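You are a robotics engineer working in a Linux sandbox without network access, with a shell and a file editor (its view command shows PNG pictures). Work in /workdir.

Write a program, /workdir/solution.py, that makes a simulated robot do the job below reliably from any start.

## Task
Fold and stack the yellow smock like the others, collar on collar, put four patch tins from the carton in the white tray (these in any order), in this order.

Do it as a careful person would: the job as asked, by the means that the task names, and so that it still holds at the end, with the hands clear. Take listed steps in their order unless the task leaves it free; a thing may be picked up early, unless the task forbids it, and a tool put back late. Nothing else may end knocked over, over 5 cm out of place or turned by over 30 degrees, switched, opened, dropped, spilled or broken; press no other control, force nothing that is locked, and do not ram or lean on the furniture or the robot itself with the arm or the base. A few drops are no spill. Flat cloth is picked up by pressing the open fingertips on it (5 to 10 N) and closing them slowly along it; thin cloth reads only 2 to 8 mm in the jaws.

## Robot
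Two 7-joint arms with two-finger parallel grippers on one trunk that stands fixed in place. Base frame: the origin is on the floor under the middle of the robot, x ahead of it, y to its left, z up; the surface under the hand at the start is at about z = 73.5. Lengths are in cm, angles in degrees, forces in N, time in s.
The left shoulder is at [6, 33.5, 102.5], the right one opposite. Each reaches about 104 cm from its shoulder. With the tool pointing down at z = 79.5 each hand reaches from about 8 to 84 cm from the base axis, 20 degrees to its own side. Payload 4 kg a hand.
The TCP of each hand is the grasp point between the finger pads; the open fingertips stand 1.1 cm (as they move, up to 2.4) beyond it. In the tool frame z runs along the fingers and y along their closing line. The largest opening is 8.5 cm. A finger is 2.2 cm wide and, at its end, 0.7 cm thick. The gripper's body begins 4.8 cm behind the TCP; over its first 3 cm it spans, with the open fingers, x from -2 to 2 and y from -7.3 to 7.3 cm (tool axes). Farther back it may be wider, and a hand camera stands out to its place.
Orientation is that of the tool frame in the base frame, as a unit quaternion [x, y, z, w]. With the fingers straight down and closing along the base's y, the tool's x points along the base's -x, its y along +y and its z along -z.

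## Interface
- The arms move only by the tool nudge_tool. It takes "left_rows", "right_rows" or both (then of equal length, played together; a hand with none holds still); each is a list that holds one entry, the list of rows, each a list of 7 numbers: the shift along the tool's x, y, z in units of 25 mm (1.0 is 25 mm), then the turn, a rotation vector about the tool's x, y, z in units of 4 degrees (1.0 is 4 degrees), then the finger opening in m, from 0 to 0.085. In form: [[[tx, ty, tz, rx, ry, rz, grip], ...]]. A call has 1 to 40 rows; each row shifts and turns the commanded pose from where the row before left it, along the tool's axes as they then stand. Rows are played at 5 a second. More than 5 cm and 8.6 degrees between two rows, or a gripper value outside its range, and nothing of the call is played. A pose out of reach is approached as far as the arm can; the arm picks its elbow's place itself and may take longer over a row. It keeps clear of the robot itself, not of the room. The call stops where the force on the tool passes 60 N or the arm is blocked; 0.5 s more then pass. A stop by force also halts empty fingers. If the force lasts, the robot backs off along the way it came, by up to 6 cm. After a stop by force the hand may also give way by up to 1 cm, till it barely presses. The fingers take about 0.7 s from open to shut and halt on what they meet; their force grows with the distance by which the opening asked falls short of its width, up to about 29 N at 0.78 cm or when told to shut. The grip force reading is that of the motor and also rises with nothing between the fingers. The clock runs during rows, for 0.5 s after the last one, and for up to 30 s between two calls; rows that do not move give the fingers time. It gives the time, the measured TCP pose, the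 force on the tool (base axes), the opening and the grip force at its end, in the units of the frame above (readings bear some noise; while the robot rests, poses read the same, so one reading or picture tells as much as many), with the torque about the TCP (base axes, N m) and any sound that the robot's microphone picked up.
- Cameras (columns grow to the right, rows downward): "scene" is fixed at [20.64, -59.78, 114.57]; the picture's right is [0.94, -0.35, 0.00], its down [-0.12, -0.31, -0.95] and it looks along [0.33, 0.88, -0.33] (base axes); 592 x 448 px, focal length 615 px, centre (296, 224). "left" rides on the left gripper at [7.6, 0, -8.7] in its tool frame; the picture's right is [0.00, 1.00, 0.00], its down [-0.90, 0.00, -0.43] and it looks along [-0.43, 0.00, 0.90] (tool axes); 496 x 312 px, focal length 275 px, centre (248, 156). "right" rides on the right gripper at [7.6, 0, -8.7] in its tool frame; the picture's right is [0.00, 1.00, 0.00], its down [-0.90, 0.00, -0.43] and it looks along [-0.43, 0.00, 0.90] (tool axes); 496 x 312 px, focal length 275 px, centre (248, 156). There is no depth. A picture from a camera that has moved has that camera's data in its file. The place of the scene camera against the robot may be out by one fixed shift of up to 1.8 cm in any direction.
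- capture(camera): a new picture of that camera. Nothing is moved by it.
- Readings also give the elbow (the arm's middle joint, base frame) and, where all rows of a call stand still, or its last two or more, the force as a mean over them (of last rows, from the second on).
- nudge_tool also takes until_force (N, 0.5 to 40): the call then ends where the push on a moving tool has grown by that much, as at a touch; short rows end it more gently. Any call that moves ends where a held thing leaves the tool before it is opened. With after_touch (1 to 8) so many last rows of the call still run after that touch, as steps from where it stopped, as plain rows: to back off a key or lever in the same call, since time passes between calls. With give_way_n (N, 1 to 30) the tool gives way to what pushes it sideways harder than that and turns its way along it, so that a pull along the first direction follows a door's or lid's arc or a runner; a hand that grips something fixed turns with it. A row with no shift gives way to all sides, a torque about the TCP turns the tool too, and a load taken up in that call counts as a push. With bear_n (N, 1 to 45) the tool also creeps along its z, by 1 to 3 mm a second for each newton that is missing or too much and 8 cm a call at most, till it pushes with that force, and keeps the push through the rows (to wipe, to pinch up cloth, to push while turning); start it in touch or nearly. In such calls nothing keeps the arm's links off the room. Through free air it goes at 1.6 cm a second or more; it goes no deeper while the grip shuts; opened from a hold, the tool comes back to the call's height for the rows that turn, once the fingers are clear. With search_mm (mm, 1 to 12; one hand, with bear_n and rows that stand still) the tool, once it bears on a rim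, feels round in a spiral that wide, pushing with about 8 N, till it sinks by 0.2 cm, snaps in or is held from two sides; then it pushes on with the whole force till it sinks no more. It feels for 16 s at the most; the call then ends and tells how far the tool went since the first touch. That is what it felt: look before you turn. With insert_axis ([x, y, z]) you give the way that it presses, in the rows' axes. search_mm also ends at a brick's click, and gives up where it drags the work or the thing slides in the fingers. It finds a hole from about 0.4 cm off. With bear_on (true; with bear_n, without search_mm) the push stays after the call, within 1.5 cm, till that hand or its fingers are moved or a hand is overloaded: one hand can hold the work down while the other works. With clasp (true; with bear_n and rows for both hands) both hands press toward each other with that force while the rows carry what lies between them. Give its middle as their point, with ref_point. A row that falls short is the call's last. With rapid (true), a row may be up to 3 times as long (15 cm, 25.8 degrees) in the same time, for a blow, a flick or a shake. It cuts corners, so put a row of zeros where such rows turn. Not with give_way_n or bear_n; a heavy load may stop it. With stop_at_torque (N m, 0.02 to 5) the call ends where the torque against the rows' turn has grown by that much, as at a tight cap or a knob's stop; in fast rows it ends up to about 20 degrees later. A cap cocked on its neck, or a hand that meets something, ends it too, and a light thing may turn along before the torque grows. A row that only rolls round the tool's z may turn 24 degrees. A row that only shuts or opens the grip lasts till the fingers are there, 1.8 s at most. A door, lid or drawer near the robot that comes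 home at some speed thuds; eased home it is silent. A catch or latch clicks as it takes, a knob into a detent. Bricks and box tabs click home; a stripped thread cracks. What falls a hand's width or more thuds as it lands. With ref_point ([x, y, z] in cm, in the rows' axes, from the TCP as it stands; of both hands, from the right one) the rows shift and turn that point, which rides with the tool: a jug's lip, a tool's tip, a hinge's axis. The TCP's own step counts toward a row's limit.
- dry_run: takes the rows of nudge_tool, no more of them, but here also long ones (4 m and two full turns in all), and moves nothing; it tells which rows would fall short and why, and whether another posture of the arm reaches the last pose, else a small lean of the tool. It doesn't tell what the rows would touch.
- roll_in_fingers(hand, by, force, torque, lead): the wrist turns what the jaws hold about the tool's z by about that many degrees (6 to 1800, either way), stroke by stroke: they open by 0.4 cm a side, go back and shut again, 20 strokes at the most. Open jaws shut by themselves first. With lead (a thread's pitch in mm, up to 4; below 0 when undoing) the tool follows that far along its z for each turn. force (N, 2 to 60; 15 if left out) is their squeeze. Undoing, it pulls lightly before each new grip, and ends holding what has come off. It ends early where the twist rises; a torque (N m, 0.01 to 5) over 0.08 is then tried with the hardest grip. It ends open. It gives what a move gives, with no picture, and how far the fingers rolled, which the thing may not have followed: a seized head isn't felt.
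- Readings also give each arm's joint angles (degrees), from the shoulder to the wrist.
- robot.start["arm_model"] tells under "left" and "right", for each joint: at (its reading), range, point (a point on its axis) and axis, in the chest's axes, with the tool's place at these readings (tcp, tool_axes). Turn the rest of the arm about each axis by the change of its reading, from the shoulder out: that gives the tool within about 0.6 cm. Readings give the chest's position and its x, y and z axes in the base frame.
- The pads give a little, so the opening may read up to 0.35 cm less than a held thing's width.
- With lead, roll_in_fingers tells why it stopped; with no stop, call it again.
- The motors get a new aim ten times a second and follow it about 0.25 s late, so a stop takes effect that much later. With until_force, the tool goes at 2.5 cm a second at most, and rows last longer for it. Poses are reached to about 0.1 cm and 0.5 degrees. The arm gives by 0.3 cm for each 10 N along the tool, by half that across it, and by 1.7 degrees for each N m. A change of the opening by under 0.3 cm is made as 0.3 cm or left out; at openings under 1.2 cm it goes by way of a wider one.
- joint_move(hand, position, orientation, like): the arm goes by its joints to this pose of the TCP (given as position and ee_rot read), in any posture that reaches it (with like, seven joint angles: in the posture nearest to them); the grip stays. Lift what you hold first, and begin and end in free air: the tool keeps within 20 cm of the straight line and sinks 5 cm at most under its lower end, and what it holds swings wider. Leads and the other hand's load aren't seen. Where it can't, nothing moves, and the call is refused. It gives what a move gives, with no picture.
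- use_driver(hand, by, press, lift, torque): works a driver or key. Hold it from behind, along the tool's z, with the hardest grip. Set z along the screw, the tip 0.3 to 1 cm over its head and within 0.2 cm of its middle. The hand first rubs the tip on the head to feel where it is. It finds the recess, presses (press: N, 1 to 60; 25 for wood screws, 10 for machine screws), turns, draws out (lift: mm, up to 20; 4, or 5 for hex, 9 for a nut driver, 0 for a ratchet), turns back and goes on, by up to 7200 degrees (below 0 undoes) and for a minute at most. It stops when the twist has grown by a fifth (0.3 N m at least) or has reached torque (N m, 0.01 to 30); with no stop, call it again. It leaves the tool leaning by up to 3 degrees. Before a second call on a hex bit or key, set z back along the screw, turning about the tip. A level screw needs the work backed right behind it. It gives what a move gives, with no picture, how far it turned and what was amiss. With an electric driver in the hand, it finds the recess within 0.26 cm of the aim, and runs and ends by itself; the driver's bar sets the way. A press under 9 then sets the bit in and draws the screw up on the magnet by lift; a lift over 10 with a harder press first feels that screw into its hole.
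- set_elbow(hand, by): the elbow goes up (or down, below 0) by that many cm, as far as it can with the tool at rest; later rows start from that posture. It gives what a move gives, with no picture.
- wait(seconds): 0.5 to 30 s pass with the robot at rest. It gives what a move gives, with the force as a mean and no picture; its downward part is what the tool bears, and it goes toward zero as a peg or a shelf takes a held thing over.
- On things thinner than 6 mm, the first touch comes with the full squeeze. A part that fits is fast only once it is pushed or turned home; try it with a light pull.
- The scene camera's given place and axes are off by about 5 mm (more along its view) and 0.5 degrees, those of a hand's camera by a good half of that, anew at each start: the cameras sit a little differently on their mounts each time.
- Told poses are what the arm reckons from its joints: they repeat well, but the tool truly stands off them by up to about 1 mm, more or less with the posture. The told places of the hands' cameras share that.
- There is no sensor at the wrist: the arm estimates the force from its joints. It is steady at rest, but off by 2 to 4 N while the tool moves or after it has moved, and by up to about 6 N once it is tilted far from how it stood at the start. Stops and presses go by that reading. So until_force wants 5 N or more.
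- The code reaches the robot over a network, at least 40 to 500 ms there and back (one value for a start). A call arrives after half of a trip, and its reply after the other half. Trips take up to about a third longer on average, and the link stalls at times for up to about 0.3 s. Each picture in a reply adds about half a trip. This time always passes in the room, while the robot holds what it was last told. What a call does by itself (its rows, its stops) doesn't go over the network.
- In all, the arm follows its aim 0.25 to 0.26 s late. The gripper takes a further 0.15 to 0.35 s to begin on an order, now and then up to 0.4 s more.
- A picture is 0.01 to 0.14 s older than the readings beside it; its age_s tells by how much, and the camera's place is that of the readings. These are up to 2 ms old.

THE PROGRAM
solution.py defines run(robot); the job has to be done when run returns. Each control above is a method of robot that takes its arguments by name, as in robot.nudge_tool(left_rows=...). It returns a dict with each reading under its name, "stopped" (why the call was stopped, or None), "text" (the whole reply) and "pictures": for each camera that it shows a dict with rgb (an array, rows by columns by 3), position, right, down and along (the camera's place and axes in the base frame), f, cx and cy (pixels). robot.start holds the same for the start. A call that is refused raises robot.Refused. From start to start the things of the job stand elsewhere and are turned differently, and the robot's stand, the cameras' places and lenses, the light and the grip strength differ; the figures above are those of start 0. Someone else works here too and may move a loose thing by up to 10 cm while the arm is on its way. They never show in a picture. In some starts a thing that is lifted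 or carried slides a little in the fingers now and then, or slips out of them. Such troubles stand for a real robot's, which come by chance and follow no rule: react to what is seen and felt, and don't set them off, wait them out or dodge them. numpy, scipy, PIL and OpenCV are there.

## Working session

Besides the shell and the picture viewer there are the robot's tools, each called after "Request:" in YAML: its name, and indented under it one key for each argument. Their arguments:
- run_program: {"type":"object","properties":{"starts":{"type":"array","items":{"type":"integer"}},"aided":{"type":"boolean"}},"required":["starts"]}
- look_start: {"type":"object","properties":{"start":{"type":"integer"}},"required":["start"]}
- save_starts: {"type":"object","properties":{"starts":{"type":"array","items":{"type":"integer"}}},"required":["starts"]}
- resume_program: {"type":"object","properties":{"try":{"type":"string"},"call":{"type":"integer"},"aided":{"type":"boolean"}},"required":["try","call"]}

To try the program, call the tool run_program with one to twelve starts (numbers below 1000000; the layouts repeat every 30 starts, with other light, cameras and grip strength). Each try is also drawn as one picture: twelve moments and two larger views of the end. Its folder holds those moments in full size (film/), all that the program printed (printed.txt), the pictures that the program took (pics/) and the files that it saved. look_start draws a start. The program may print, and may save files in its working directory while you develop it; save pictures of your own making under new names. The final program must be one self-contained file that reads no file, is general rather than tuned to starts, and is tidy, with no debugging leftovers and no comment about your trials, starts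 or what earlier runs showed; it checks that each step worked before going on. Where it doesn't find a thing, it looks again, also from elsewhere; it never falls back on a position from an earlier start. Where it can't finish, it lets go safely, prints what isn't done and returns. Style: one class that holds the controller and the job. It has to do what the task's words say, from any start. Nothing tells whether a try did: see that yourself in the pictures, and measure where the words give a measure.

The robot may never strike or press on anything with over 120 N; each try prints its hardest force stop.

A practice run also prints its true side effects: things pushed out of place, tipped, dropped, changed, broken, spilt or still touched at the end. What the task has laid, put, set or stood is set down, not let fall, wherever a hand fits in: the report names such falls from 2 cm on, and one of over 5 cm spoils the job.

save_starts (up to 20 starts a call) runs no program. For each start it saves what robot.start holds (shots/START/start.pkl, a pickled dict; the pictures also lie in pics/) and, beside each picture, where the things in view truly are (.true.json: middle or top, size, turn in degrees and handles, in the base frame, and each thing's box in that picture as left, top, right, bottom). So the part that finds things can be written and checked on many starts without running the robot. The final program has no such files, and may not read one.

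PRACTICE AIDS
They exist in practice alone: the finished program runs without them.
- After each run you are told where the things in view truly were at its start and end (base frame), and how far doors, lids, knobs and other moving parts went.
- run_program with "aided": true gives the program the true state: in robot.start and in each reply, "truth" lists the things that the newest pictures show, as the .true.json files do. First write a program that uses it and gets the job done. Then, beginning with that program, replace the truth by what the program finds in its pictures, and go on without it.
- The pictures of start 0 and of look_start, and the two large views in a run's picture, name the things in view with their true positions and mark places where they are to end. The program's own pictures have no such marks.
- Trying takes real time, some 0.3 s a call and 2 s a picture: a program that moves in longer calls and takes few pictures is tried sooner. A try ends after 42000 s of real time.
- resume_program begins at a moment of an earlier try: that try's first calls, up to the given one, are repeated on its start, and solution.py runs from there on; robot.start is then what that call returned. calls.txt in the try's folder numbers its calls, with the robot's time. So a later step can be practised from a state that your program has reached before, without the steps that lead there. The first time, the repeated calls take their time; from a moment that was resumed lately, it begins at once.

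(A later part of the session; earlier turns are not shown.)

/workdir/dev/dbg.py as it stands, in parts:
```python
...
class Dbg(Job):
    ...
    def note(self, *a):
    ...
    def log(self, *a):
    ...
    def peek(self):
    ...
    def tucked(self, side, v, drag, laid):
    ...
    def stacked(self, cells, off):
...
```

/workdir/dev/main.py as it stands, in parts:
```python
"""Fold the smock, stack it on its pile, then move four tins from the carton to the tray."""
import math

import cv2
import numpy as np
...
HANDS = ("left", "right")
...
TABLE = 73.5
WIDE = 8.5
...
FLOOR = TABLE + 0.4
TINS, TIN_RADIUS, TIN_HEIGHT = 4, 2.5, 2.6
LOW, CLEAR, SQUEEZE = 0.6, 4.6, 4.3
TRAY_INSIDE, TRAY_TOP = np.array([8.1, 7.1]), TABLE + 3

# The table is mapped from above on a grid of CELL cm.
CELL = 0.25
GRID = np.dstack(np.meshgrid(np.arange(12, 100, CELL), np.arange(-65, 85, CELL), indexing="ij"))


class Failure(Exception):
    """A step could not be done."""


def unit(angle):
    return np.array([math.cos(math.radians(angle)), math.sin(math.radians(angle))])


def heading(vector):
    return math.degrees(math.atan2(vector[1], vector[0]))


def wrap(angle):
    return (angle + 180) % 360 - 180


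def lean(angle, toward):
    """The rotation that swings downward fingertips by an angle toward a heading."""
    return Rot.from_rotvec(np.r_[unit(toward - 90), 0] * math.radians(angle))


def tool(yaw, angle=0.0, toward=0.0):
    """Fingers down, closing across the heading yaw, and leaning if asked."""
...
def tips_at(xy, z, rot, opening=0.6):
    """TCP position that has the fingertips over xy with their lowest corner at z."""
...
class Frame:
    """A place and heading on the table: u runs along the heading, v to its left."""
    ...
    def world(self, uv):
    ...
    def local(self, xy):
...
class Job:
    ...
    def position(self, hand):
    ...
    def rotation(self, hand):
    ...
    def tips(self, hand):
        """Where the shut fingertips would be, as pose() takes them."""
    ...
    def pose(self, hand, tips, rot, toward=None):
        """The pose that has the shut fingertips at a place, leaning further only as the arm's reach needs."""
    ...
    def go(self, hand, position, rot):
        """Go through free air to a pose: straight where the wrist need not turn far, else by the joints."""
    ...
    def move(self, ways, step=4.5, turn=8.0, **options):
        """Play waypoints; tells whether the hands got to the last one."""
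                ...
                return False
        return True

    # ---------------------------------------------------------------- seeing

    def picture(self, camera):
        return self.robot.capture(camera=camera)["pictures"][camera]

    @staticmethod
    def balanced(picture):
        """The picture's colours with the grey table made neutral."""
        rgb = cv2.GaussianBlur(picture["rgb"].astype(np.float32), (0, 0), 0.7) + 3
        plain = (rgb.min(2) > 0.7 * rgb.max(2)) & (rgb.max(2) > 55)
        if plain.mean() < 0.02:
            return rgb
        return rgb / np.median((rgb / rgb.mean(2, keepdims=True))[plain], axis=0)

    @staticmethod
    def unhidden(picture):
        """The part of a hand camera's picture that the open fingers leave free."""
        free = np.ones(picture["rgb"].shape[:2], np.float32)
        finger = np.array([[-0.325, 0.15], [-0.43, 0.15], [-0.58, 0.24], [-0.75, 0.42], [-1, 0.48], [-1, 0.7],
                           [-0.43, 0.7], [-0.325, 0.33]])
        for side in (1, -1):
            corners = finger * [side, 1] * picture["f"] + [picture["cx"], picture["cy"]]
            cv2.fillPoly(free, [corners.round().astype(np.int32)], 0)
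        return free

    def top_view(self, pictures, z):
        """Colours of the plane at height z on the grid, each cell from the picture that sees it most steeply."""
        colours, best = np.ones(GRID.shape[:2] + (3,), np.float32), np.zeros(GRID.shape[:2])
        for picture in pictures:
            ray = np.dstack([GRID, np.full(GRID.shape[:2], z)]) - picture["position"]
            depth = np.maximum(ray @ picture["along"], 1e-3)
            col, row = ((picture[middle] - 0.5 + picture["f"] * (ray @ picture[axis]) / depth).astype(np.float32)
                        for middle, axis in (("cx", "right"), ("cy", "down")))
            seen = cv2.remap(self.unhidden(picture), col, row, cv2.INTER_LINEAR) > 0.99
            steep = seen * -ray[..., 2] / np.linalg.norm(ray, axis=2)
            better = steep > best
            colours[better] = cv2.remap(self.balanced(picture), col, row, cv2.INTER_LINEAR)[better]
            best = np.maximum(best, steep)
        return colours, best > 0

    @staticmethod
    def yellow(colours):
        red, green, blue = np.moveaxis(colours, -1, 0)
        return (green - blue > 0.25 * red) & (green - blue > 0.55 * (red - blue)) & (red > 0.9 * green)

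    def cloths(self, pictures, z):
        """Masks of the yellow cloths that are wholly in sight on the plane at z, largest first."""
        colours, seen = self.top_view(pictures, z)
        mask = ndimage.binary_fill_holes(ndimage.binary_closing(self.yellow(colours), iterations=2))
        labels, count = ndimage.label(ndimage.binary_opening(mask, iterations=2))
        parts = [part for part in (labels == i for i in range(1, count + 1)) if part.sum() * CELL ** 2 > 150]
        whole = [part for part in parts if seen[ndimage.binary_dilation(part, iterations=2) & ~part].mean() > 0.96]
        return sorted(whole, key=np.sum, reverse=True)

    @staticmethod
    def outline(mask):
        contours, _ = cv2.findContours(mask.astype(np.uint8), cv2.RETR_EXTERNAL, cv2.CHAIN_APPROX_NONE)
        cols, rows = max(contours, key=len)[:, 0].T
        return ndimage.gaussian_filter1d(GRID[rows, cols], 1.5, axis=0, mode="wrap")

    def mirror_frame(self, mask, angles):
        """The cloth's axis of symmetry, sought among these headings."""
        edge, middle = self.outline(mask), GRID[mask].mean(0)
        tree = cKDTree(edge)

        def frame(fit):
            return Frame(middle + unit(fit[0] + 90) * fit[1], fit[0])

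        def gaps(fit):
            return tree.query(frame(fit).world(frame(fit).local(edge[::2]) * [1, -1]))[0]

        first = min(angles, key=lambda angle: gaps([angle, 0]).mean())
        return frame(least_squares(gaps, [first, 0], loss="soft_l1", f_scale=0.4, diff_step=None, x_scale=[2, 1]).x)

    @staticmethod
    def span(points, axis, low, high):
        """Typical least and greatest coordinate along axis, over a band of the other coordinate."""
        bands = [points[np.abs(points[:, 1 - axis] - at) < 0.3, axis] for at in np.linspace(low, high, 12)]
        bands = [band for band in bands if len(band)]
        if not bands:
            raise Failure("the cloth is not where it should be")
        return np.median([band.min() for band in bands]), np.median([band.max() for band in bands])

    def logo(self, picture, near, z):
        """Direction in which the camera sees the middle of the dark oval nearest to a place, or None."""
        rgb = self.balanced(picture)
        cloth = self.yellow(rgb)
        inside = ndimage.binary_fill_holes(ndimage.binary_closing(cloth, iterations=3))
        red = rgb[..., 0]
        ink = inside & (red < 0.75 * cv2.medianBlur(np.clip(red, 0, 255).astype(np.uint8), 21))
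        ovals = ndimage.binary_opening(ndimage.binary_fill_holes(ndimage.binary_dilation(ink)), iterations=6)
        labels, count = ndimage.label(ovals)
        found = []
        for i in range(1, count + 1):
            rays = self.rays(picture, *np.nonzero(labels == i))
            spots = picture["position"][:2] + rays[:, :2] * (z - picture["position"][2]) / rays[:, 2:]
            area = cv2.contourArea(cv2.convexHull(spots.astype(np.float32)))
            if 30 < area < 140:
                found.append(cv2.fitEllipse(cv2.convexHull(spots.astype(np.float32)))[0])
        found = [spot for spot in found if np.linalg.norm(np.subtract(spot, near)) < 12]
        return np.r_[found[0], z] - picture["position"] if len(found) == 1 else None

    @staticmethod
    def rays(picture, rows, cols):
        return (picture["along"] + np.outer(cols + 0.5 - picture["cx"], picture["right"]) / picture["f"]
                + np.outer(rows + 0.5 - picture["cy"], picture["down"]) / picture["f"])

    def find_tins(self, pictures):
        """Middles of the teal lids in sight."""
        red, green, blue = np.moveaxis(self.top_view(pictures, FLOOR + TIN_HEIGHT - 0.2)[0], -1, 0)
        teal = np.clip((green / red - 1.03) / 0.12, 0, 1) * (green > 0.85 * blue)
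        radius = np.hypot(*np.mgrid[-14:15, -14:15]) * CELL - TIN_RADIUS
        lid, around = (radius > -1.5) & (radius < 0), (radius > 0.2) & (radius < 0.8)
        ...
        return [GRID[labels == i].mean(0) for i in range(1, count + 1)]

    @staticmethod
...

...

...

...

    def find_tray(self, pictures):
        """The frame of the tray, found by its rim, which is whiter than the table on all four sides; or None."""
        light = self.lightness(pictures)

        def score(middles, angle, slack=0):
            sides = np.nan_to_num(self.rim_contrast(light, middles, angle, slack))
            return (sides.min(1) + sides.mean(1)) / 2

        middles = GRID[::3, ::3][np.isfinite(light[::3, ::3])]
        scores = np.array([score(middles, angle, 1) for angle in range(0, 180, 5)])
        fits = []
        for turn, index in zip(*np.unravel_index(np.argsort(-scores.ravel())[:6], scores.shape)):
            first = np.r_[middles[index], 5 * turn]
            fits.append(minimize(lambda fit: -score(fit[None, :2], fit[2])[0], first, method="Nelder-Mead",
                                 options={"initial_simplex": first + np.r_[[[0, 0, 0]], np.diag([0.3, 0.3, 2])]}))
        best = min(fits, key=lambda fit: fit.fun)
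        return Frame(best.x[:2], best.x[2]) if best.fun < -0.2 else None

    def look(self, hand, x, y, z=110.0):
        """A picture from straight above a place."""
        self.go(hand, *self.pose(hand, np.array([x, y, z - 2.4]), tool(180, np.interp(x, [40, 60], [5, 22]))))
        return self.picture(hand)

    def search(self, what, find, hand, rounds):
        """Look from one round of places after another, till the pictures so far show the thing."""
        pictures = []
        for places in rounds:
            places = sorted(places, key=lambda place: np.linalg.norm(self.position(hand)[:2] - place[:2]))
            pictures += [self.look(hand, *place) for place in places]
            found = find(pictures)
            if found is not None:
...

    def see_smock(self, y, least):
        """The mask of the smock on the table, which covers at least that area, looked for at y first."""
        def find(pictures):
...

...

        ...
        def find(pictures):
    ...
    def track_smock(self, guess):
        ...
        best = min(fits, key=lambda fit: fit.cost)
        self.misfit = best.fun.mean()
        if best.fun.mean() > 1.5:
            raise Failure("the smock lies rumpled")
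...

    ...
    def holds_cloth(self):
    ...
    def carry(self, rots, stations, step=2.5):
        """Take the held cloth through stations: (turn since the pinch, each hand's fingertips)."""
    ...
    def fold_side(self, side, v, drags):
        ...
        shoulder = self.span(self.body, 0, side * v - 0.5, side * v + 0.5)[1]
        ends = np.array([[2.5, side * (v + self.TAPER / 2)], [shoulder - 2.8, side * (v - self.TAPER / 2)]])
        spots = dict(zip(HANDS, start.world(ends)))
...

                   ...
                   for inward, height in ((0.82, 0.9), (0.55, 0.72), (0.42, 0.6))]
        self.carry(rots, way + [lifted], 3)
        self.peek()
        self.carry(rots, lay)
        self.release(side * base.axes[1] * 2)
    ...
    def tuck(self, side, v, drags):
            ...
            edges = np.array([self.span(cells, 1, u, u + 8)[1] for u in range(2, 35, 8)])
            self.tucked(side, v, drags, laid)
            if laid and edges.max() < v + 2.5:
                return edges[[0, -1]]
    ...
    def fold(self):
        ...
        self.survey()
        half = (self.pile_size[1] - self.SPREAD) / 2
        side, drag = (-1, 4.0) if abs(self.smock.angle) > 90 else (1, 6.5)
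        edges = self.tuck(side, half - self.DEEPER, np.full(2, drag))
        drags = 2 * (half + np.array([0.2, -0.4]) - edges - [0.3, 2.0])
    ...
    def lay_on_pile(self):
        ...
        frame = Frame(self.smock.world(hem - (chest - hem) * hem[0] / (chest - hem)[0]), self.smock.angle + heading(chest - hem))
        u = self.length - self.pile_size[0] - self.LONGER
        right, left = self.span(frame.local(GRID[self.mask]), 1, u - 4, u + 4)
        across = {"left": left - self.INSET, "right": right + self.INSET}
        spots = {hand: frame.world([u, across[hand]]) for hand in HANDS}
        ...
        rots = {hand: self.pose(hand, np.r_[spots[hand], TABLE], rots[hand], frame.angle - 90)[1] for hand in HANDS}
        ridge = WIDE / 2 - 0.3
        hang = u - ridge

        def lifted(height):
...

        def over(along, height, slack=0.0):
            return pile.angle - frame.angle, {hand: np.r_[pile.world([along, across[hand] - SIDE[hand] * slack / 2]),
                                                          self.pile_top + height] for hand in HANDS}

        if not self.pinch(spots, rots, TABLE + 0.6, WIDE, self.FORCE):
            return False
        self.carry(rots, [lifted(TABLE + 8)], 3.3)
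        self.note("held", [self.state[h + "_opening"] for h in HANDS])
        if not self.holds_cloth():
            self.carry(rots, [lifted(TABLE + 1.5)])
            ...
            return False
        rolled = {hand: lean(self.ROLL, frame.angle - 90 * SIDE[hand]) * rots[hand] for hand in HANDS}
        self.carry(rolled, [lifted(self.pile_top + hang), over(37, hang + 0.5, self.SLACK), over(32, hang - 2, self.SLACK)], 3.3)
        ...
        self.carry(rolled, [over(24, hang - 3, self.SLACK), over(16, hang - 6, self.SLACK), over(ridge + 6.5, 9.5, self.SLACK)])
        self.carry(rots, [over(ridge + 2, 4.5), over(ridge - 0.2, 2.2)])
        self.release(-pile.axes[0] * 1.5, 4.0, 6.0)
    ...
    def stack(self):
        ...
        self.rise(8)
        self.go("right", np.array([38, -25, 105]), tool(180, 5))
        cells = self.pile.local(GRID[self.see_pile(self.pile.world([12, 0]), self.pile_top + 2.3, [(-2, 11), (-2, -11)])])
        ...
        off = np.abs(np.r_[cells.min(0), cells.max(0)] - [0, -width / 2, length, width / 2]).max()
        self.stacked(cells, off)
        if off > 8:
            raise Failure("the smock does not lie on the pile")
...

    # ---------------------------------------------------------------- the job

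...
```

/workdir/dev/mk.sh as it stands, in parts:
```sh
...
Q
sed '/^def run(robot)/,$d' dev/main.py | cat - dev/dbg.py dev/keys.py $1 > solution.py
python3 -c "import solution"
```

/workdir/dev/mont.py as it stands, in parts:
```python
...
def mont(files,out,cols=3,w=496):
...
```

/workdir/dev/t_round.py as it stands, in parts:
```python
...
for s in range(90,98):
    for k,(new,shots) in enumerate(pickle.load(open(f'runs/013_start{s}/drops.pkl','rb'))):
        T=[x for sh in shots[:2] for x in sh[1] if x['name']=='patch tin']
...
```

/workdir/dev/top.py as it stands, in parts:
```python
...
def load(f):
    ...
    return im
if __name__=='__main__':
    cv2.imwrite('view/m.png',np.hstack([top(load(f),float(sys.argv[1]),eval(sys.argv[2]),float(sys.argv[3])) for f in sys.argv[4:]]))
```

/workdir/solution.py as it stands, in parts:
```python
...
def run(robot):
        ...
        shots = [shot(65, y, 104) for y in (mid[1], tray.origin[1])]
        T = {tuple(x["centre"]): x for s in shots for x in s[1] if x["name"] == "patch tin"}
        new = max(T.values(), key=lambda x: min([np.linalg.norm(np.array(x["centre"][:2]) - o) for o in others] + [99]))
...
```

```bash
cd /workdir
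python3 - <<'Q'
s=open('dev/main.py').read()
def rep(a,b,n=1):
    global s
    assert s.count(a)==n,(a,s.count(a))
    s=s.replace(a,b)
def between(a,b,new):
    global s
    i,k=s.index(a),s.index(b)
    assert i<k
    s=s[:i]+new+s[k:]
rep("import math\n","import math\nfrom collections import namedtuple\n")
between("TINS, TIN_RADIUS","class Failure",'''TINS, TIN_RADIUS, TIN_HEIGHT = 4, 2.5, 2.6
TRAY_INSIDE, TRAY_TOP = np.array([8.1, 7.1]), TABLE + 3
CARRY = 4.0

# The table is mapped from above on a grid of CELL cm.
CELL = 0.25
GRID = np.dstack(np.meshgrid(np.arange(12, 100, CELL), np.arange(-65, 85, CELL), indexing="ij"))

# How a tin can lie: the lid's tilt, the height of the tin's middle, how many headings to look for and how far
# to trust a match; then, for taking it, the fingertips' height, the hand's lean and the width between the jaws.
Lie = namedtuple("Lie", "tilt middle headings trust tips lean width")
FLAT = Lie(0, 1.3, 1, 1.0, 0.6, 20, 2 * TIN_RADIUS)
STACKED = Lie(0, 3.9, 1, 0.9, 3.2, 20, 2 * TIN_RADIUS)
LEANING = Lie(45, 2.6, 10, 0.85, 1.3, 0, 2 * TIN_RADIUS)
EDGEWISE = Lie(90, 2.3, 18, 1.0, 3.0, 0, TIN_HEIGHT)
UPTURNED = Lie(180, 1.3, 1, 1.0, 0.6, -25, 2 * TIN_RADIUS)
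Tin = namedtuple("Tin", "xy lie toward")

# Rings of points on a tin: radius, height over its middle, whether they face along its axis, and the area that
# each point stands for, which is negative where the lid's colour must not show.
CIRCLE = np.array([[math.cos(angle), math.sin(angle), 0] for angle in np.radians(range(0, 360, 12))])
RINGS = [(1.0, 1.3, 1, 0.22), (1.8, 1.3, 1, 0.2), (2.3, 1.3, 1, 0.25), (3.1, 1.0, 1, -0.15),
         (2.5, 1.05, 0, 0.22), (2.5, 0.65, 0, 0.22), (2.5, -0.2, 0, -0.15)]
POINTS = np.vstack([CIRCLE * radius + [0, 0, height] for radius, height, _, _ in RINGS])
NORMALS = np.vstack([CIRCLE * (1 - axial) + [0, 0, axial] for _, _, axial, _ in RINGS])
AREAS = np.repeat([area for *_, area in RINGS], len(CIRCLE))


''')
between("    def top_view(self","    @staticmethod\n    def yellow",'''    @staticmethod
    def pixels(picture, points):
        """Columns and rows at which a picture shows these points."""
        rays = points - picture["position"]
        depth = np.maximum(rays @ picture["along"], 1e-3)
        return [(picture[middle] - 0.5 + picture["f"] * (rays @ picture[axis]) / depth).astype(np.float32)
                for middle, axis in (("cx", "right"), ("cy", "down"))]

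    def top_view(self, pictures, z):
        """Colours of the plane at height z on the grid, each cell from the picture that sees it most steeply."""
        colours, best = np.ones(GRID.shape[:2] + (3,), np.float32), np.zeros(GRID.shape[:2])
        plane = np.insert(GRID, 2, z, axis=2)
        for picture in pictures:
            cols, rows = self.pixels(picture, plane)
            seen = cv2.remap(self.unhidden(picture), cols, rows, cv2.INTER_LINEAR) > 0.99
            steep = seen * (picture["position"][2] - z) / np.linalg.norm(plane - picture["position"], axis=2)
            better = steep > best
            colours[better] = cv2.remap(self.balanced(picture), cols, rows, cv2.INTER_LINEAR)[better]
            best = np.maximum(best, steep)
        return colours, best > 0

''')
between("    def find_tins(self","    @staticmethod\n    def rim_contrast",'''    def teal(self, picture):
        """1 where a picture shows a tin's teal lid, -1 where it shows something else, 0 behind the fingers."""
        red, green, blue = np.moveaxis(self.balanced(picture), -1, 0)
        teal = np.clip((green / red - 1.03) / 0.12, 0, 1) * (green > 0.85 * blue) * (picture["rgb"].max(2) < 215)
        teal[ndimage.binary_erosion(ndimage.binary_fill_holes(teal > 0.3))] = 1
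        return (2 * teal - 1) * self.unhidden(picture)

    def lid_match(self, views, middles, tilt, toward):
        """For tins at these middles, the area of lid that the views bear out, less the area that they deny."""
        axes, match = lean(-tilt, toward).as_matrix(), 0
        for picture, teal in views:
            sights = picture["position"] - middles
            facing = np.maximum(sights @ axes @ NORMALS.T, 0) / np.linalg.norm(sights, axis=1, keepdims=True)
            shown = cv2.remap(teal, *self.pixels(picture, middles[:, None] + POINTS @ axes.T), cv2.INTER_LINEAR)
            match = match + (facing * np.where(AREAS > 0, shown, np.maximum(shown, 0))) @ AREAS
        return match

    def fit_lid(self, views, spots, lie):
        """How well the best tin that lies in this way, near one of the spots, matches the views; and that tin."""
        middles, headings = np.insert(spots, 2, FLOOR + lie.middle, axis=1), np.arange(0, 360, 360 / lie.headings)
        matches = np.array([self.lid_match(views, middles, lie.tilt, toward) for toward in headings])
        turn, index = np.unravel_index(matches.argmax(), matches.shape)
        first = np.r_[middles[index], headings[turn]]
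        best = minimize(lambda fit: (fit[2] - first[2]) ** 2 - self.lid_match(views, fit[None, :3], lie.tilt, fit[3])[0],
                        first, method="Nelder-Mead",
                        options={"initial_simplex": first + np.eye(5, 4) * [0.3, 0.3, 0.3, 8], "xatol": 0.3, "fatol": 0.01})
        return -best.fun * lie.trust, Tin(best.x[:2], lie, best.x[3])

    def find_lids(self, pictures, lies):
        """The tins whose lids show, the clearest first; each one found is blanked out of the views."""
        views, tins = [(picture, self.teal(picture)) for picture in pictures], []
        plane = np.insert(GRID[::2, ::2], 2, FLOOR + TIN_HEIGHT, axis=2)
        while len(tins) < TINS:
            lids = sum(cv2.remap(teal, *self.pixels(picture, plane), cv2.INTER_LINEAR) > 0.5 for picture, teal in views)
            spots = plane[ndimage.binary_dilation(lids, iterations=3), :2]
            match, tin = max((self.fit_lid(views, spots, lie) for lie in lies if len(spots)),
                             key=lambda fit: fit[0], default=(0, None))
            if match < 2:
                break
            tins.append(tin)
            hull = lean(-tin.lie.tilt, tin.toward).apply(np.vstack([CIRCLE * 2.9 + [0, 0, z] for z in (-1.5, 1.7)]))
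            for picture, teal in views:
                corners = np.column_stack(self.pixels(picture, hull + np.r_[tin.xy, FLOOR + tin.lie.middle]))
                cv2.fillConvexPoly(teal, cv2.convexHull(corners.round().astype(np.int32)), 0)
        return tins

    def find_upturned(self, pictures, tins):
        """A further tin that lies on its lid, found by the round edge of its bare bottom; as a list of one or none."""
        total, count = 0, 0.7
        for picture in pictures:
            colours, seen = self.top_view([picture], FLOOR + TIN_HEIGHT - 0.2)
            slope = np.dstack(np.gradient(cv2.GaussianBlur(np.log(colours.sum(2)), (0, 0), 0.7)))
            slope /= np.linalg.norm(slope, axis=2, keepdims=True) + 0.015
            roundness = np.mean([ndimage.shift(np.abs(slope @ [x, y]) - np.abs(slope @ [-y, x]),
                                               np.array([x, y]) * -2.45 / CELL, order=1) for x, y, _ in CIRCLE], axis=0)
            seen = ndimage.binary_erosion(seen & ~ndimage.binary_fill_holes(self.yellow(colours)), iterations=11)
            total, count = total + ndimage.maximum_filter(roundness, 3) * seen, count + seen
        for tin in tins:
            total[np.linalg.norm(GRID - tin.xy, axis=2) < 4] = 0
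        match = total / count
        return [Tin(GRID[match == match.max()].mean(0), UPTURNED, 0)] if match.max() > 0.33 else []

    def find_tins(self, pictures):
        tins = self.find_lids(pictures, (FLAT, STACKED, LEANING, EDGEWISE))
        return tins + self.find_upturned(pictures, tins) if len(tins) < TINS else tins

''')
between("    @staticmethod\n    def rim_contrast","    def look(self",'''    def find_tray(self, pictures):
        """The frame of the tray, found by its rim, which is whiter than the table on all four sides; or None."""
        colours, seen = self.top_view(pictures, TRAY_TOP)
        light = np.log(np.where(seen, colours[..., 2], np.nan))
        widened = cv2.dilate(light, np.ones((3, 3)))
        along = np.linspace(-0.8, 0.8, 12)
        sides = np.array([np.roll(np.c_[np.full(12, sign), along], axis, 1) for axis in (0, 1) for sign in (1, -1)])
        rim = sides * (TRAY_INSIDE + 0.2)

        def score(middles, angle, rough=False):
            def level(image, points):
                cells = (middles[:, None, None] + points @ Frame([0, 0], angle).axes - GRID[0, 0]) / CELL
                return ndimage.map_coordinates(image, np.moveaxis(cells, -1, 0), order=1, cval=np.nan)

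            steps = level(widened if rough else light, rim) - level(light, rim + np.trunc(sides) * (0.9 + rough * CELL))
            count = np.isfinite(steps).sum(2)
            contrast = np.nansum(np.clip(steps, -0.5, 0.5), 2) / np.where(count > 4, count, np.inf)
            return (contrast.min(1) + contrast.mean(1)) / 2

        middles = GRID[::3, ::3][seen[::3, ::3]]
        scores = np.array([score(middles, angle, rough=True) for angle in range(0, 180, 5)])
        fits = []
        for turn, index in zip(*np.unravel_index(np.argsort(-scores.ravel())[:6], scores.shape)):
            first = np.r_[middles[index], 5 * turn]
            fits.append(minimize(lambda fit: -score(fit[None, :2], fit[2])[0], first, method="Nelder-Mead",
                                 options={"initial_simplex": first + np.eye(4, 3, -1) * [0.3, 0.3, 2]}))
        best = min(fits, key=lambda fit: fit.fun)
        return Frame(best.x[:2], best.x[2]) if best.fun < -0.2 else None

''')
between("    def search(self","    def see_smock",'''    def looks(self, hand, rounds):
        """Look from one round of places after another, giving all the pictures so far after each."""
        pictures = []
        for places in rounds:
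            places = sorted(places, key=lambda place: np.linalg.norm(self.position(hand)[:2] - place[:2]))
            pictures += [self.look(hand, *place) for place in places]
            yield pictures

    def search(self, what, find, hand, rounds):
        """Look on till the pictures show the thing."""
        for pictures in self.looks(hand, rounds):
            found = find(pictures)
            if found is not None:
                return found
        raise Failure("%s is not in sight" % what)

''')
between("    @staticmethod\n    def in_tray","    # ---------------------------------------------------------------- the job",'''    @staticmethod
    def in_tray(tin, tray):
        return tin.lie == FLAT and (np.abs(tray.local(tin.xy)) < TRAY_INSIDE - TIN_RADIUS + 0.7).all()

    @staticmethod
    def room(middle, yaw, opening, others, tray):
        """The least gap that the fingers around a tin keep from other tins and from the tray's walls."""
        corners = Frame(middle, yaw).world([[u, side * (opening / 2 + out)] for u in (-1.7, 0, 1.1)
                                            for side in (1, -1) for out in (0, 1.1)])
        walls = np.abs((np.abs(tray.local(corners)) - TRAY_INSIDE - 0.2).max(1)).min() - 0.2
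        return min([walls] + [np.linalg.norm(corners - other, axis=1).min() - TIN_RADIUS for other in others])

    def bearing(self, place):
        """The heading from the left shoulder to a place."""
        return heading(place - self.model["left"]["point"][1][:2])

    def free_place(self, tray, others, margin):
        """Where in the tray the held tin goes, and the hand's heading there.

        It goes as far into a corner as leaves the margin; the far corners come first, so that no tin is carried
        over another.
        """
        def gap(spot):
            return min([(TRAY_INSIDE - np.abs(tray.local(spot))).min() - TIN_RADIUS]
                       + [np.linalg.norm(spot - other) - 2 * TIN_RADIUS for other in others])

        def merit(choice):
            return (min(gap(choice[0]), self.room(*choice, 5.6, others, tray), margin) * 10
                    + np.abs(tray.local(choice[0])).prod() ** 0.5 + np.linalg.norm(choice[0] - start) / 15)

        start, yaws = self.position("left")[:2], self.bearing(tray.origin) + np.arange(-50, 51, 10)
        spots = [tray.world([u, v]) for u in np.arange(-4.8, 4.9, 0.3) for v in np.arange(-3.9, 4, 0.3)]
        choices = [(spot, yaw) for spot in spots if gap(spot) > 0.3 for yaw in yaws]
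        if not choices:
            raise Failure("there is no room in the tray")
        return max(choices, key=merit)

    @staticmethod
    def over_tin(place, rot, height):
        """The hand's pose around a tin at a place, with the fingertips that high over the tray's floor."""
        return tips_at(place - 0.6 * rot.apply([0, 0, 1])[:2], FLOOR + height, rot, 2 * TIN_RADIUS), rot

    def holds_tin(self):
        return self.grip["left"] < 2 * TIN_RADIUS and 0.2 < self.state["left_opening"] - self.grip["left"] < 1.4

    def see_tins(self, places):
        """The tins and the tray, looked for at these places first, then all around till none is missing."""
        first = [(min(x, 65), y, 104) for i, (x, y) in enumerate(places)
                 if all(abs(y - earlier[1]) > 12 for earlier in places[:i])]
        rounds = [first, [(60, 58, 108), (66, 20, 108)], [(78, 50, 104), (78, 20, 104), (52, 0, 108), (48, 66, 108)]]
        for pictures in self.looks("left", rounds):
            tins, tray = self.find_tins(pictures), self.find_tray(pictures)
            if tray and len(tins) == TINS:
                break
        if not tray:
            raise Failure("the tray is not in sight")
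        return tins, tray

    def take_tin(self, tin, others, tray):
        """Pick up a tin and lift it just clear of the rims; tells whether it is held."""
        xy, lie, opening = tin.xy, tin.lie, 7.0
        outward = self.bearing(xy)
        if lie in (LEANING, EDGEWISE):
            yaw = outward + (tin.toward + 90 * (lie == EDGEWISE) - outward + 90) % 180 - 90
        else:
            yaw = max(outward + np.arange(-50, 51, 5),
                      key=lambda yaw: min(self.room(xy, yaw, opening, others, tray), 2.0) - abs(yaw - outward) / 200)
        if self.room(xy, yaw, opening, others, tray) < 0.3 or lie == EDGEWISE:
            opening = 6.1
        rot = self.pose("left", np.r_[xy, FLOOR + 11], tool(180 + yaw, lie.lean, yaw))[1]
        self.go("left", *self.over_tin(xy, rot, 11))
        if lie == FLAT:
            close = [lid.xy for lid in self.find_lids([self.picture("left")], [FLAT]) if np.linalg.norm(lid.xy - xy) < 1.5]
            if not close:
                return False
            xy = close[0]
        self.move({"left": [(*self.over_tin(xy, rot, lie.tips + CARRY), opening)]})
        # Jaws that stay too wide have the carton's rim in them too; a higher grip passes over it.
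        for height, spare in ((lie.tips, 0.15), (lie.tips + 0.5, 0.7)):
            goal = self.over_tin(xy, rot, height)
            self.move({"left": [goal]}, step=0.8, until_force=8)
            if self.position("left")[2] > goal[0][2] + 0.7:
                break
            self.move({"left": [(None, None, lie.width - 0.7)] * 2})
            if -0.4 < self.state["left_opening"] - lie.width < spare:
                break
            self.move({"left": [(None, None, opening)]})
        self.move({"left": [self.over_tin(xy, rot, height + CARRY)]}, step=2.5)
        return self.holds_tin()

    def let_go(self):
        self.move({"left": [(None, None, self.state["left_opening"] + 0.7)] * 2})

    def put_tin(self, tray, others, margin):
        """Carry the held tin low over the table and set it down in the tray, unless something is in its way there."""
        place, yaw = self.free_place(tray, others, margin)
        rot, height = tool(180 + yaw, FLAT.lean, yaw), FLAT.tips + CARRY
        self.move({"left": [self.over_tin(place, rot, height)]}, step=2.5)
        if self.holds_tin():
            goal = self.over_tin(place, rot, FLAT.tips - 0.1)
            self.move({"left": [goal]}, step=0.6, until_force=6)
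            if self.position("left")[2] < goal[0][2] + 1.4:
                self.let_go()
            else:
                self.move({"left": [self.over_tin(place, rot, height)]}, step=2.5)

    def set_aside(self, tin, others):
        """Set the held tin down on the table that the smock has left free, tipped so that it settles toward lid up."""
        place = max((self.pile.world([12, 0]) + offset for offset in ([15, -34], [25, -38], [15, -44])),
                    key=lambda spot: min([9] + [np.linalg.norm(spot - other) for other in others]))
        outward, lid_side = self.bearing(place), np.sign(self.rotation("left").apply([0, 1, 0])[:2] @ unit(tin.toward))
        level = tool(180 + outward, max(tin.lie.lean, 0), outward)
        tipped = {EDGEWISE: tool(170 + 90 * lid_side, 45, -10), UPTURNED: tool(170, 65, -10)}.get(tin.lie, level)
        self.move({"left": [self.over_tin(place, level, tin.lie.tips + CARRY + 0.5), self.over_tin(place, tipped, 4.5)]},
                  step=2.5)
        if self.holds_tin():
            self.move({"left": [self.over_tin(self.tips("left")[:2], self.rotation("left"), 0)]}, step=0.4, until_force=5)
            self.let_go()
            self.move({"left": [(self.position("left") - self.rotation("left").apply([0, 0, 5]),)]}, step=1.0)

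    def fill_tray(self):
        """Move tins till four are seen lid up in the tray: any that have fallen askew first, then the nearest."""
        places, margin = [(65, 50), (65, 25)], 0.7
        for _ in range(4 * TINS):
            tins, tray = self.see_tins(places)
            waiting = [tin for tin in tins if not self.in_tray(tin, tray)]
            if not waiting:
                break
            tin = min(waiting, key=lambda tin: (tin.lie == FLAT, -tin.lie.middle, np.linalg.norm(tin.xy - tray.origin)))
            others = [other.xy for other in tins if other is not tin]
            if self.take_tin(tin, others, tray) and tin.lie.tilt == 0:
                self.put_tin(tray, others, margin)
                margin += 0.3 * self.holds_tin()
            if self.holds_tin():
                self.set_aside(tin, others)
            self.move({"left": [(self.position("left") + [0, 0, 7],), (None, None, WIDE)]}, step=2.5)
            places = [tray.origin] + [tin.xy for tin in waiting] + [self.tips("left")[:2]]
        else:
            raise Failure("a tin cannot be brought into the tray")
        if len(tins) < TINS:
            raise Failure("a tin is not in sight")

''')
# constants and hooks
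rep("self.misfit = best.fun.mean()\n        ","")
rep("(v + self.TAPER / 2)","(v + 0.25)"); rep("(v - self.TAPER / 2)","(v - 0.25)")
rep("""        self.carry(rots, way + [lifted], 3)
        self.peek()
""","""        self.carry(rots, way + [lifted], 3)
""")
rep("            self.tucked(side, v, drags, laid)\n","")
rep("self.SPREAD","1.4"); rep("self.DEEPER","2.0"); rep("self.LONGER","0.9"); rep("self.INSET","4",2); rep("self.FORCE","10")
rep("""        self.note("held", [self.state[h + "_opening"] for h in HANDS])
""","")
between("        rolled = {hand","        self.carry(rots, [over(ridge + 2",'''        self.carry(rots, [lifted(self.pile_top + hang), over(37, hang + 0.5, slack), over(32, hang - 2, slack)], 3.3)
        if not self.holds_cloth():
            raise Failure("the smock slipped out of a hand")
        self.carry(rots, [over(24, hang - 3, slack), over(16, hang - 6, slack), over(ridge + 6.5, 9.5, slack)])
''')
rep("        ridge = WIDE / 2 - 0.3\n","        ridge, slack = WIDE / 2 - 0.3, 2.5\n")
rep("def over(along, height, slack=0.0):","def over(along, height, nearer=0.0):"); rep("SIDE[hand] * slack / 2","SIDE[hand] * nearer / 2")
rep("        self.stacked(cells, off)\n","")
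rep('np.array([38, -25, 105])','np.array([38, -48, 105])')
open('dev/main.py','w').write(s)
Q
grep -n "self\.[A-Z]\|note\|peek\|CLEAR\|SQUEEZE\|LOW" dev/main.py; wc -l dev/main.py
cat > dev/t_fit.py <<'E'
import pickle,sys,time,glob,json,re,os
sys.path.insert(0,'dev')
from main import *
from top import load
j=Job.__new__(Job)
def one(a):
    name,pics,T=a
    t0=time.time(); F=j.find_tins(pics); r=f"{name} {time.time()-t0:.0f}s"; used=set()
    for c,x in T.items():
        f=min(F,key=lambda f:np.linalg.norm(np.r_[f.xy,FLOOR+f.lie.middle]-c)); e=np.r_[f.xy,FLOOR+f.lie.middle]-c
        if np.linalg.norm(e)>2: r+=f" |MISS t{x['tilt']}"; continue
        used.add(id(f))
        if np.hypot(*e[:2])>1 or abs(e[2])>0.85 or abs(x['tilt']-f.lie.tilt)>22: r+=f" |t{x['tilt']}>{f.lie.tilt:.0f} {np.hypot(*e[:2]):.1f},{e[2]:.1f}"
    for f in F:
        if id(f) not in used: r+=f" |FALSE {f.xy.round()} {f.lie[:2]}"
    return r
if __name__=='__main__':
    from multiprocessing import Pool
    sel=eval(sys.argv[1]); jobs=[]
    for s in range(90,98):
        for k,(new,shots) in enumerate(pickle.load(open(f'runs/013_start{s}/drops.pkl','rb'))):
            T={}
            for sh in shots:
                for x in sh[1]:
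                    if x['name']=='patch tin' and all(np.linalg.norm(np.subtract(c,x['centre']))>2 for c in T): T[tuple(x['centre'])]=x
            jobs.append((f"{s}.{k}",[shots[i][0] for i in sel if i<len(shots)],T))
    cv2.setNumThreads(1)
    with Pool(2) as P: print("\n".join(r for r in P.map(one,jobs) if "|" in r))
E
OMP_NUM_THREADS=1 python3 dev/t_fit.py "[0,1]"; echo; OMP_NUM_THREADS=1 python3 dev/t_fit.py "range(7)"; cat dev/t_tray.py; head -20 dev/top.py
```

```text
874 dev/main.py
90.3 2s |t44>0 0.3,-1.0
91.1 3s |MISS t0 |t0>0 1.3,0.0
91.2 2s |MISS t0 |t0>0 1.4,0.0
93.0 3s |MISS t0
93.1 1s |MISS t0
94.1 2s |t29>0 0.7,-0.6
95.3 2s |MISS t6 |MISS t6 |FALSE [68. 40.] (0, 1.3)
96.0 2s |t0>0 1.1,0.0
96.3 1s |t60>45 1.0,-0.2

90.3 3s |t44>0 0.1,-1.0
91.2 3s |t0>0 1.1,0.0
93.0 4s |t0>0 1.2,0.0
93.1 4s |t0>0 1.3,0.0
94.1 6s |t29>0 0.7,-0.6
95.3 7s |MISS t6 |MISS t6 |FALSE [71. 40.] (0, 1.3)
96.0 5s |t0>0 1.2,0.0
96.3 5s |t60>45 1.0,-0.2
import sys,glob,time;sys.path[:0]=['/workdir/dev']
import main as S,pickle,numpy as np,cv2
from top import load
LAY=pickle.load(open('dev/lay.pkl','rb'))
for d in sorted(glob.glob(sys.argv[1])):
    s=int(d.split('start')[1])%30
    class R: start=pickle.load(open(f'shots/{s}/start.pkl','rb'))
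    j=S.Job(R);out=[]
    for f in sorted(glob.glob(d+'/pics/*left.png')):
        pic=load(f)
        if not(abs(pic['position'][2]-114.6)<3 and pic['position'][0]>60 and pic['position'][1]<53):continue
        tins=j.find_tins([pic]);t=time.time();tr=j.find_tray([pic]);t=time.time()-t;b=LAY[s]['tray']
        out.append((len(tins),round(-j.score,2),tr and (round(np.linalg.norm(tr.origin-b.mean(0)),1) if b is not None else '?'),tr and sum(j.in_tray(x,tr) for x in tins)))
    if out:print(d[5:],*out,round(t,1))
import json,cv2,numpy as np,sys
def load(f):
    p=json.load(open(f[:-4]+'.json'));p={k:np.array(v) if isinstance(v,list) else v for k,v in p.items()}
    p['rgb']=cv2.imread(f)[...,::-1].copy();return p
def top(p,z=74,box=(10,95,-60,70),s=8,grid=True):
    xs=np.arange(box[1],box[0],-1/s);ys=np.arange(box[3],box[2],-1/s)
    X,Y=np.meshgrid(xs,ys,indexing='ij');D=np.dstack([X,Y,0*X+z])-p['position']
    w=D@p['along'];w=np.where(w>1,w,1e-6)
    u=p['cx']+p['f']*(D@p['right'])/w-.5;v=p['cy']+p['f']*(D@p['down'])/w-.5
    im=cv2.remap(p['rgb'],u.astype('f4'),v.astype('f4'),cv2.INTER_CUBIC)[...,::-1].copy()
    if grid:
        for x in range(-100,150,10):
            for y in range(-100,100,10):
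                cv2.drawMarker(im,(int((box[3]-y)*s),int((box[1]-x)*s)),(255,0,255),0,5)
            cv2.putText(im,str(x),(0,int((box[1]-x)*s)+4),0,.4,(255,255,255))
        for y in range(-100,100,10):cv2.putText(im,str(y),(int((box[3]-y)*s)-8,12),0,.4,(255,255,255))
    return im
if __name__=='__main__':
    cv2.imwrite('view/m.png',np.hstack([top(load(f),float(sys.argv[1]),eval(sys.argv[2]),float(sys.argv[3])) for f in sys.argv[4:]]))
```

```bash
cd /workdir; cat > dev/t_norm.py <<'E'
import sys,glob,time;sys.path[:0]=['/workdir/dev']
import main as S, main_012 as O,numpy as np,cv2
from top import load
j=S.Job.__new__(S.Job); o=O.Job.__new__(O.Job)
def one(d):
    fs=[(int(f.split('/')[-1][:3]),load(f)) for f in sorted(glob.glob(d+'/pics/*left.png'))]
    far=[(n,p) for n,p in fs if abs(p['position'][2]-114.6)<3 and p['position'][0]>62]
    pairs=[(a,b) for a,b in zip(far,far[1:]) if b[0]-a[0]<=3]
    out=[];ratio=0;err=0
    for (n,a),(_,b) in pairs:
        log=[]
        orig=j.fit_lid
        j.fit_lid=lambda v,s,l:(log.append(orig(v,s,l)),log[-1])[1]
        tins=j.find_tins([a,b]); del j.fit_lid
        for i in range(0,len(log),4):
            if log[i][0]>5 and np.linalg.norm(log[i][1].xy-log[i+2][1].xy)<2.5: ratio=max(ratio,log[i+2][0]/S.LEANING.trust/log[i][0])
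        old=o.find_tins([a,b])
        e=max(min(np.linalg.norm(t.xy-x) for x in old) for t in tins); err=max(err,e)
        if len(tins)!=4 or any(t.lie!=S.FLAT for t in tins) or e>1: out.append((n,[t.lie[:2] for t in tins if t.lie!=S.FLAT],len(tins),len(old),round(e,1)))
    if pairs:
        t1,t2=j.find_tray([a,b]),o.find_tray([a,b])
        if not t1 or not t2 or np.linalg.norm(t1.origin-t2.origin)>0.2: out.append('TRAY')
    ce=0
    for n,p in fs:
        if 92<p['position'][2]<100 and p['position'][0]>60:
            new=j.find_lids([p],[S.FLAT]); old=o.find_tins([p])
            if not old: continue
            c=min(old,key=lambda x:np.linalg.norm(x-p['position'][:2]))
            ce=max(ce,min([np.linalg.norm(t.xy-c) for t in new]+[9]))
    return f"{d[5:]} n{len(pairs)} r{ratio:.2f} e{err:.1f} c{ce:.2f} {out or ''}"
if __name__=='__main__':
    from multiprocessing import Pool
    cv2.setNumThreads(1)
    with Pool(2) as P: print("; ".join(P.map(one,sorted(glob.glob(sys.argv[1])))))
E
OMP_NUM_THREADS=1 python3 dev/t_norm.py "runs/01[012]_*"
```

```text
010_start1 n0 r0.00 e0.0 c0.27 ; 010_start12 n0 r0.00 e0.0 c0.17 ; 010_start13 n0 r0.00 e0.0 c0.11 ; 010_start16 n0 r0.00 e0.0 c0.24 ; 010_start2 n0 r0.00 e0.0 c0.13 ; 010_start20 n0 r0.00 e0.0 c0.30 ; 010_start22 n0 r0.00 e0.0 c0.20 ; 010_start24 n0 r0.00 e0.0 c0.00 ; 010_start3 n0 r0.00 e0.0 c0.27 ; 010_start8 n0 r0.00 e0.0 c0.00 ; 011_start30 n5 r0.95 e0.6 c0.17 ; 011_start34 n1 r1.11 e0.3 c1.03 ; 011_start35 n5 r1.01 e0.5 c0.16 ; 011_start36 n5 r0.97 e0.3 c0.28 ; 011_start37 n5 r1.11 e0.3 c0.09 ; 011_start38 n5 r1.07 e0.4 c0.19 ; 011_start40 n5 r1.15 e0.5 c0.11 ; 011_start45 n5 r0.97 e0.4 c0.20 ; 011_start47 n8 r0.99 e0.3 c0.22 ; 011_start48 n5 r1.06 e0.4 c0.22 ; 011_start54 n5 r1.10 e0.4 c0.22 ; 011_start55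 n5 r1.06 e0.3 c0.27 ; 012_start62 n5 r1.10 e0.5 c0.26 ; 012_start65 n5 r1.05 e0.5 c0.19 ; 012_start66 n6 r1.03 e0.6 c0.27 ; 012_start67 n5 r1.05 e0.3 c0.25 ; 012_start69 n5 r1.05 e0.4 c0.25 ; 012_start71 n5 r1.06 e0.3 c1.00 ; 012_start73 n5 r0.96 e0.2 c0.12 ; 012_start74 n6 r1.09 e0.4 c0.23 ; 012_start76 n6 r1.04 e0.2 c0.21 ; 012_start78 n5 r1.06 e0.5 c0.17 ; 012_start79 n2 r0.90 e18.1 c1.18 [(120, [(90, 2.3)], 4, 3, np.float64(18.1))]; 012_start86 n7 r1.08 e5.4 c0.21 [(155, [], 4, 11, np.float64(5.0)), (163, [], 4, 12, np.float64(5.3)), (171, [], 4, 13, np.float64(5.4)), (178, [], 4, 10, np.float64(5.4))]
```

```bash
cd /workdir; python3 - <<'Q'
import sys,glob;sys.path[:0]=['/workdir/dev']
import main as S, main_012 as O,numpy as np,cv2
from top import load
from mont import mont
j=S.Job.__new__(S.Job); o=O.Job.__new__(O.Job); ims=[]
for d in ('011_start34','012_start71','012_start79'):
    for f in sorted(glob.glob(f'runs/{d}/pics/*left.png')):
        p=load(f)
        if 92<p['position'][2]<100 and p['position'][0]>60:
            new=j.find_lids([p],[S.FLAT]); old=o.find_tins([p])
            c=min(old,key=lambda x:np.linalg.norm(x-p['position'][:2]))
            if min(np.linalg.norm(t.xy-c) for t in new)>.5:
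                print(f,p['position'],[t.xy.round(1) for t in new],old)
                im=p['rgb'][...,::-1].copy()
                for xy,col in [(t.xy,(0,0,255)) for t in new]+[(x,(0,255,0)) for x in old]:
                    u,v=j.pixels(p,np.r_[xy,76.5][None]); cv2.drawMarker(im,(int(u[0]),int(v[0])),col,0,12)
                ims.append(im)
mont(ims,'view/m.png',3,560)
Q
```

```text
runs/011_start34/pics/023_left.png [62.51 -3.62 96.39] [array([73.5, 15.9])] [array([73.40384615, 14.84615385])]
runs/012_start71/pics/027_left.png [61.48 -8.12 96.1 ] [array([74.5, 11.4])] [array([74.13888889, 10.44444444])]
runs/012_start79/pics/023_left.png [61.93 -2.68 96.59] [array([72.8, 18.3])] [array([72.77272727, 17.15909091])]
```

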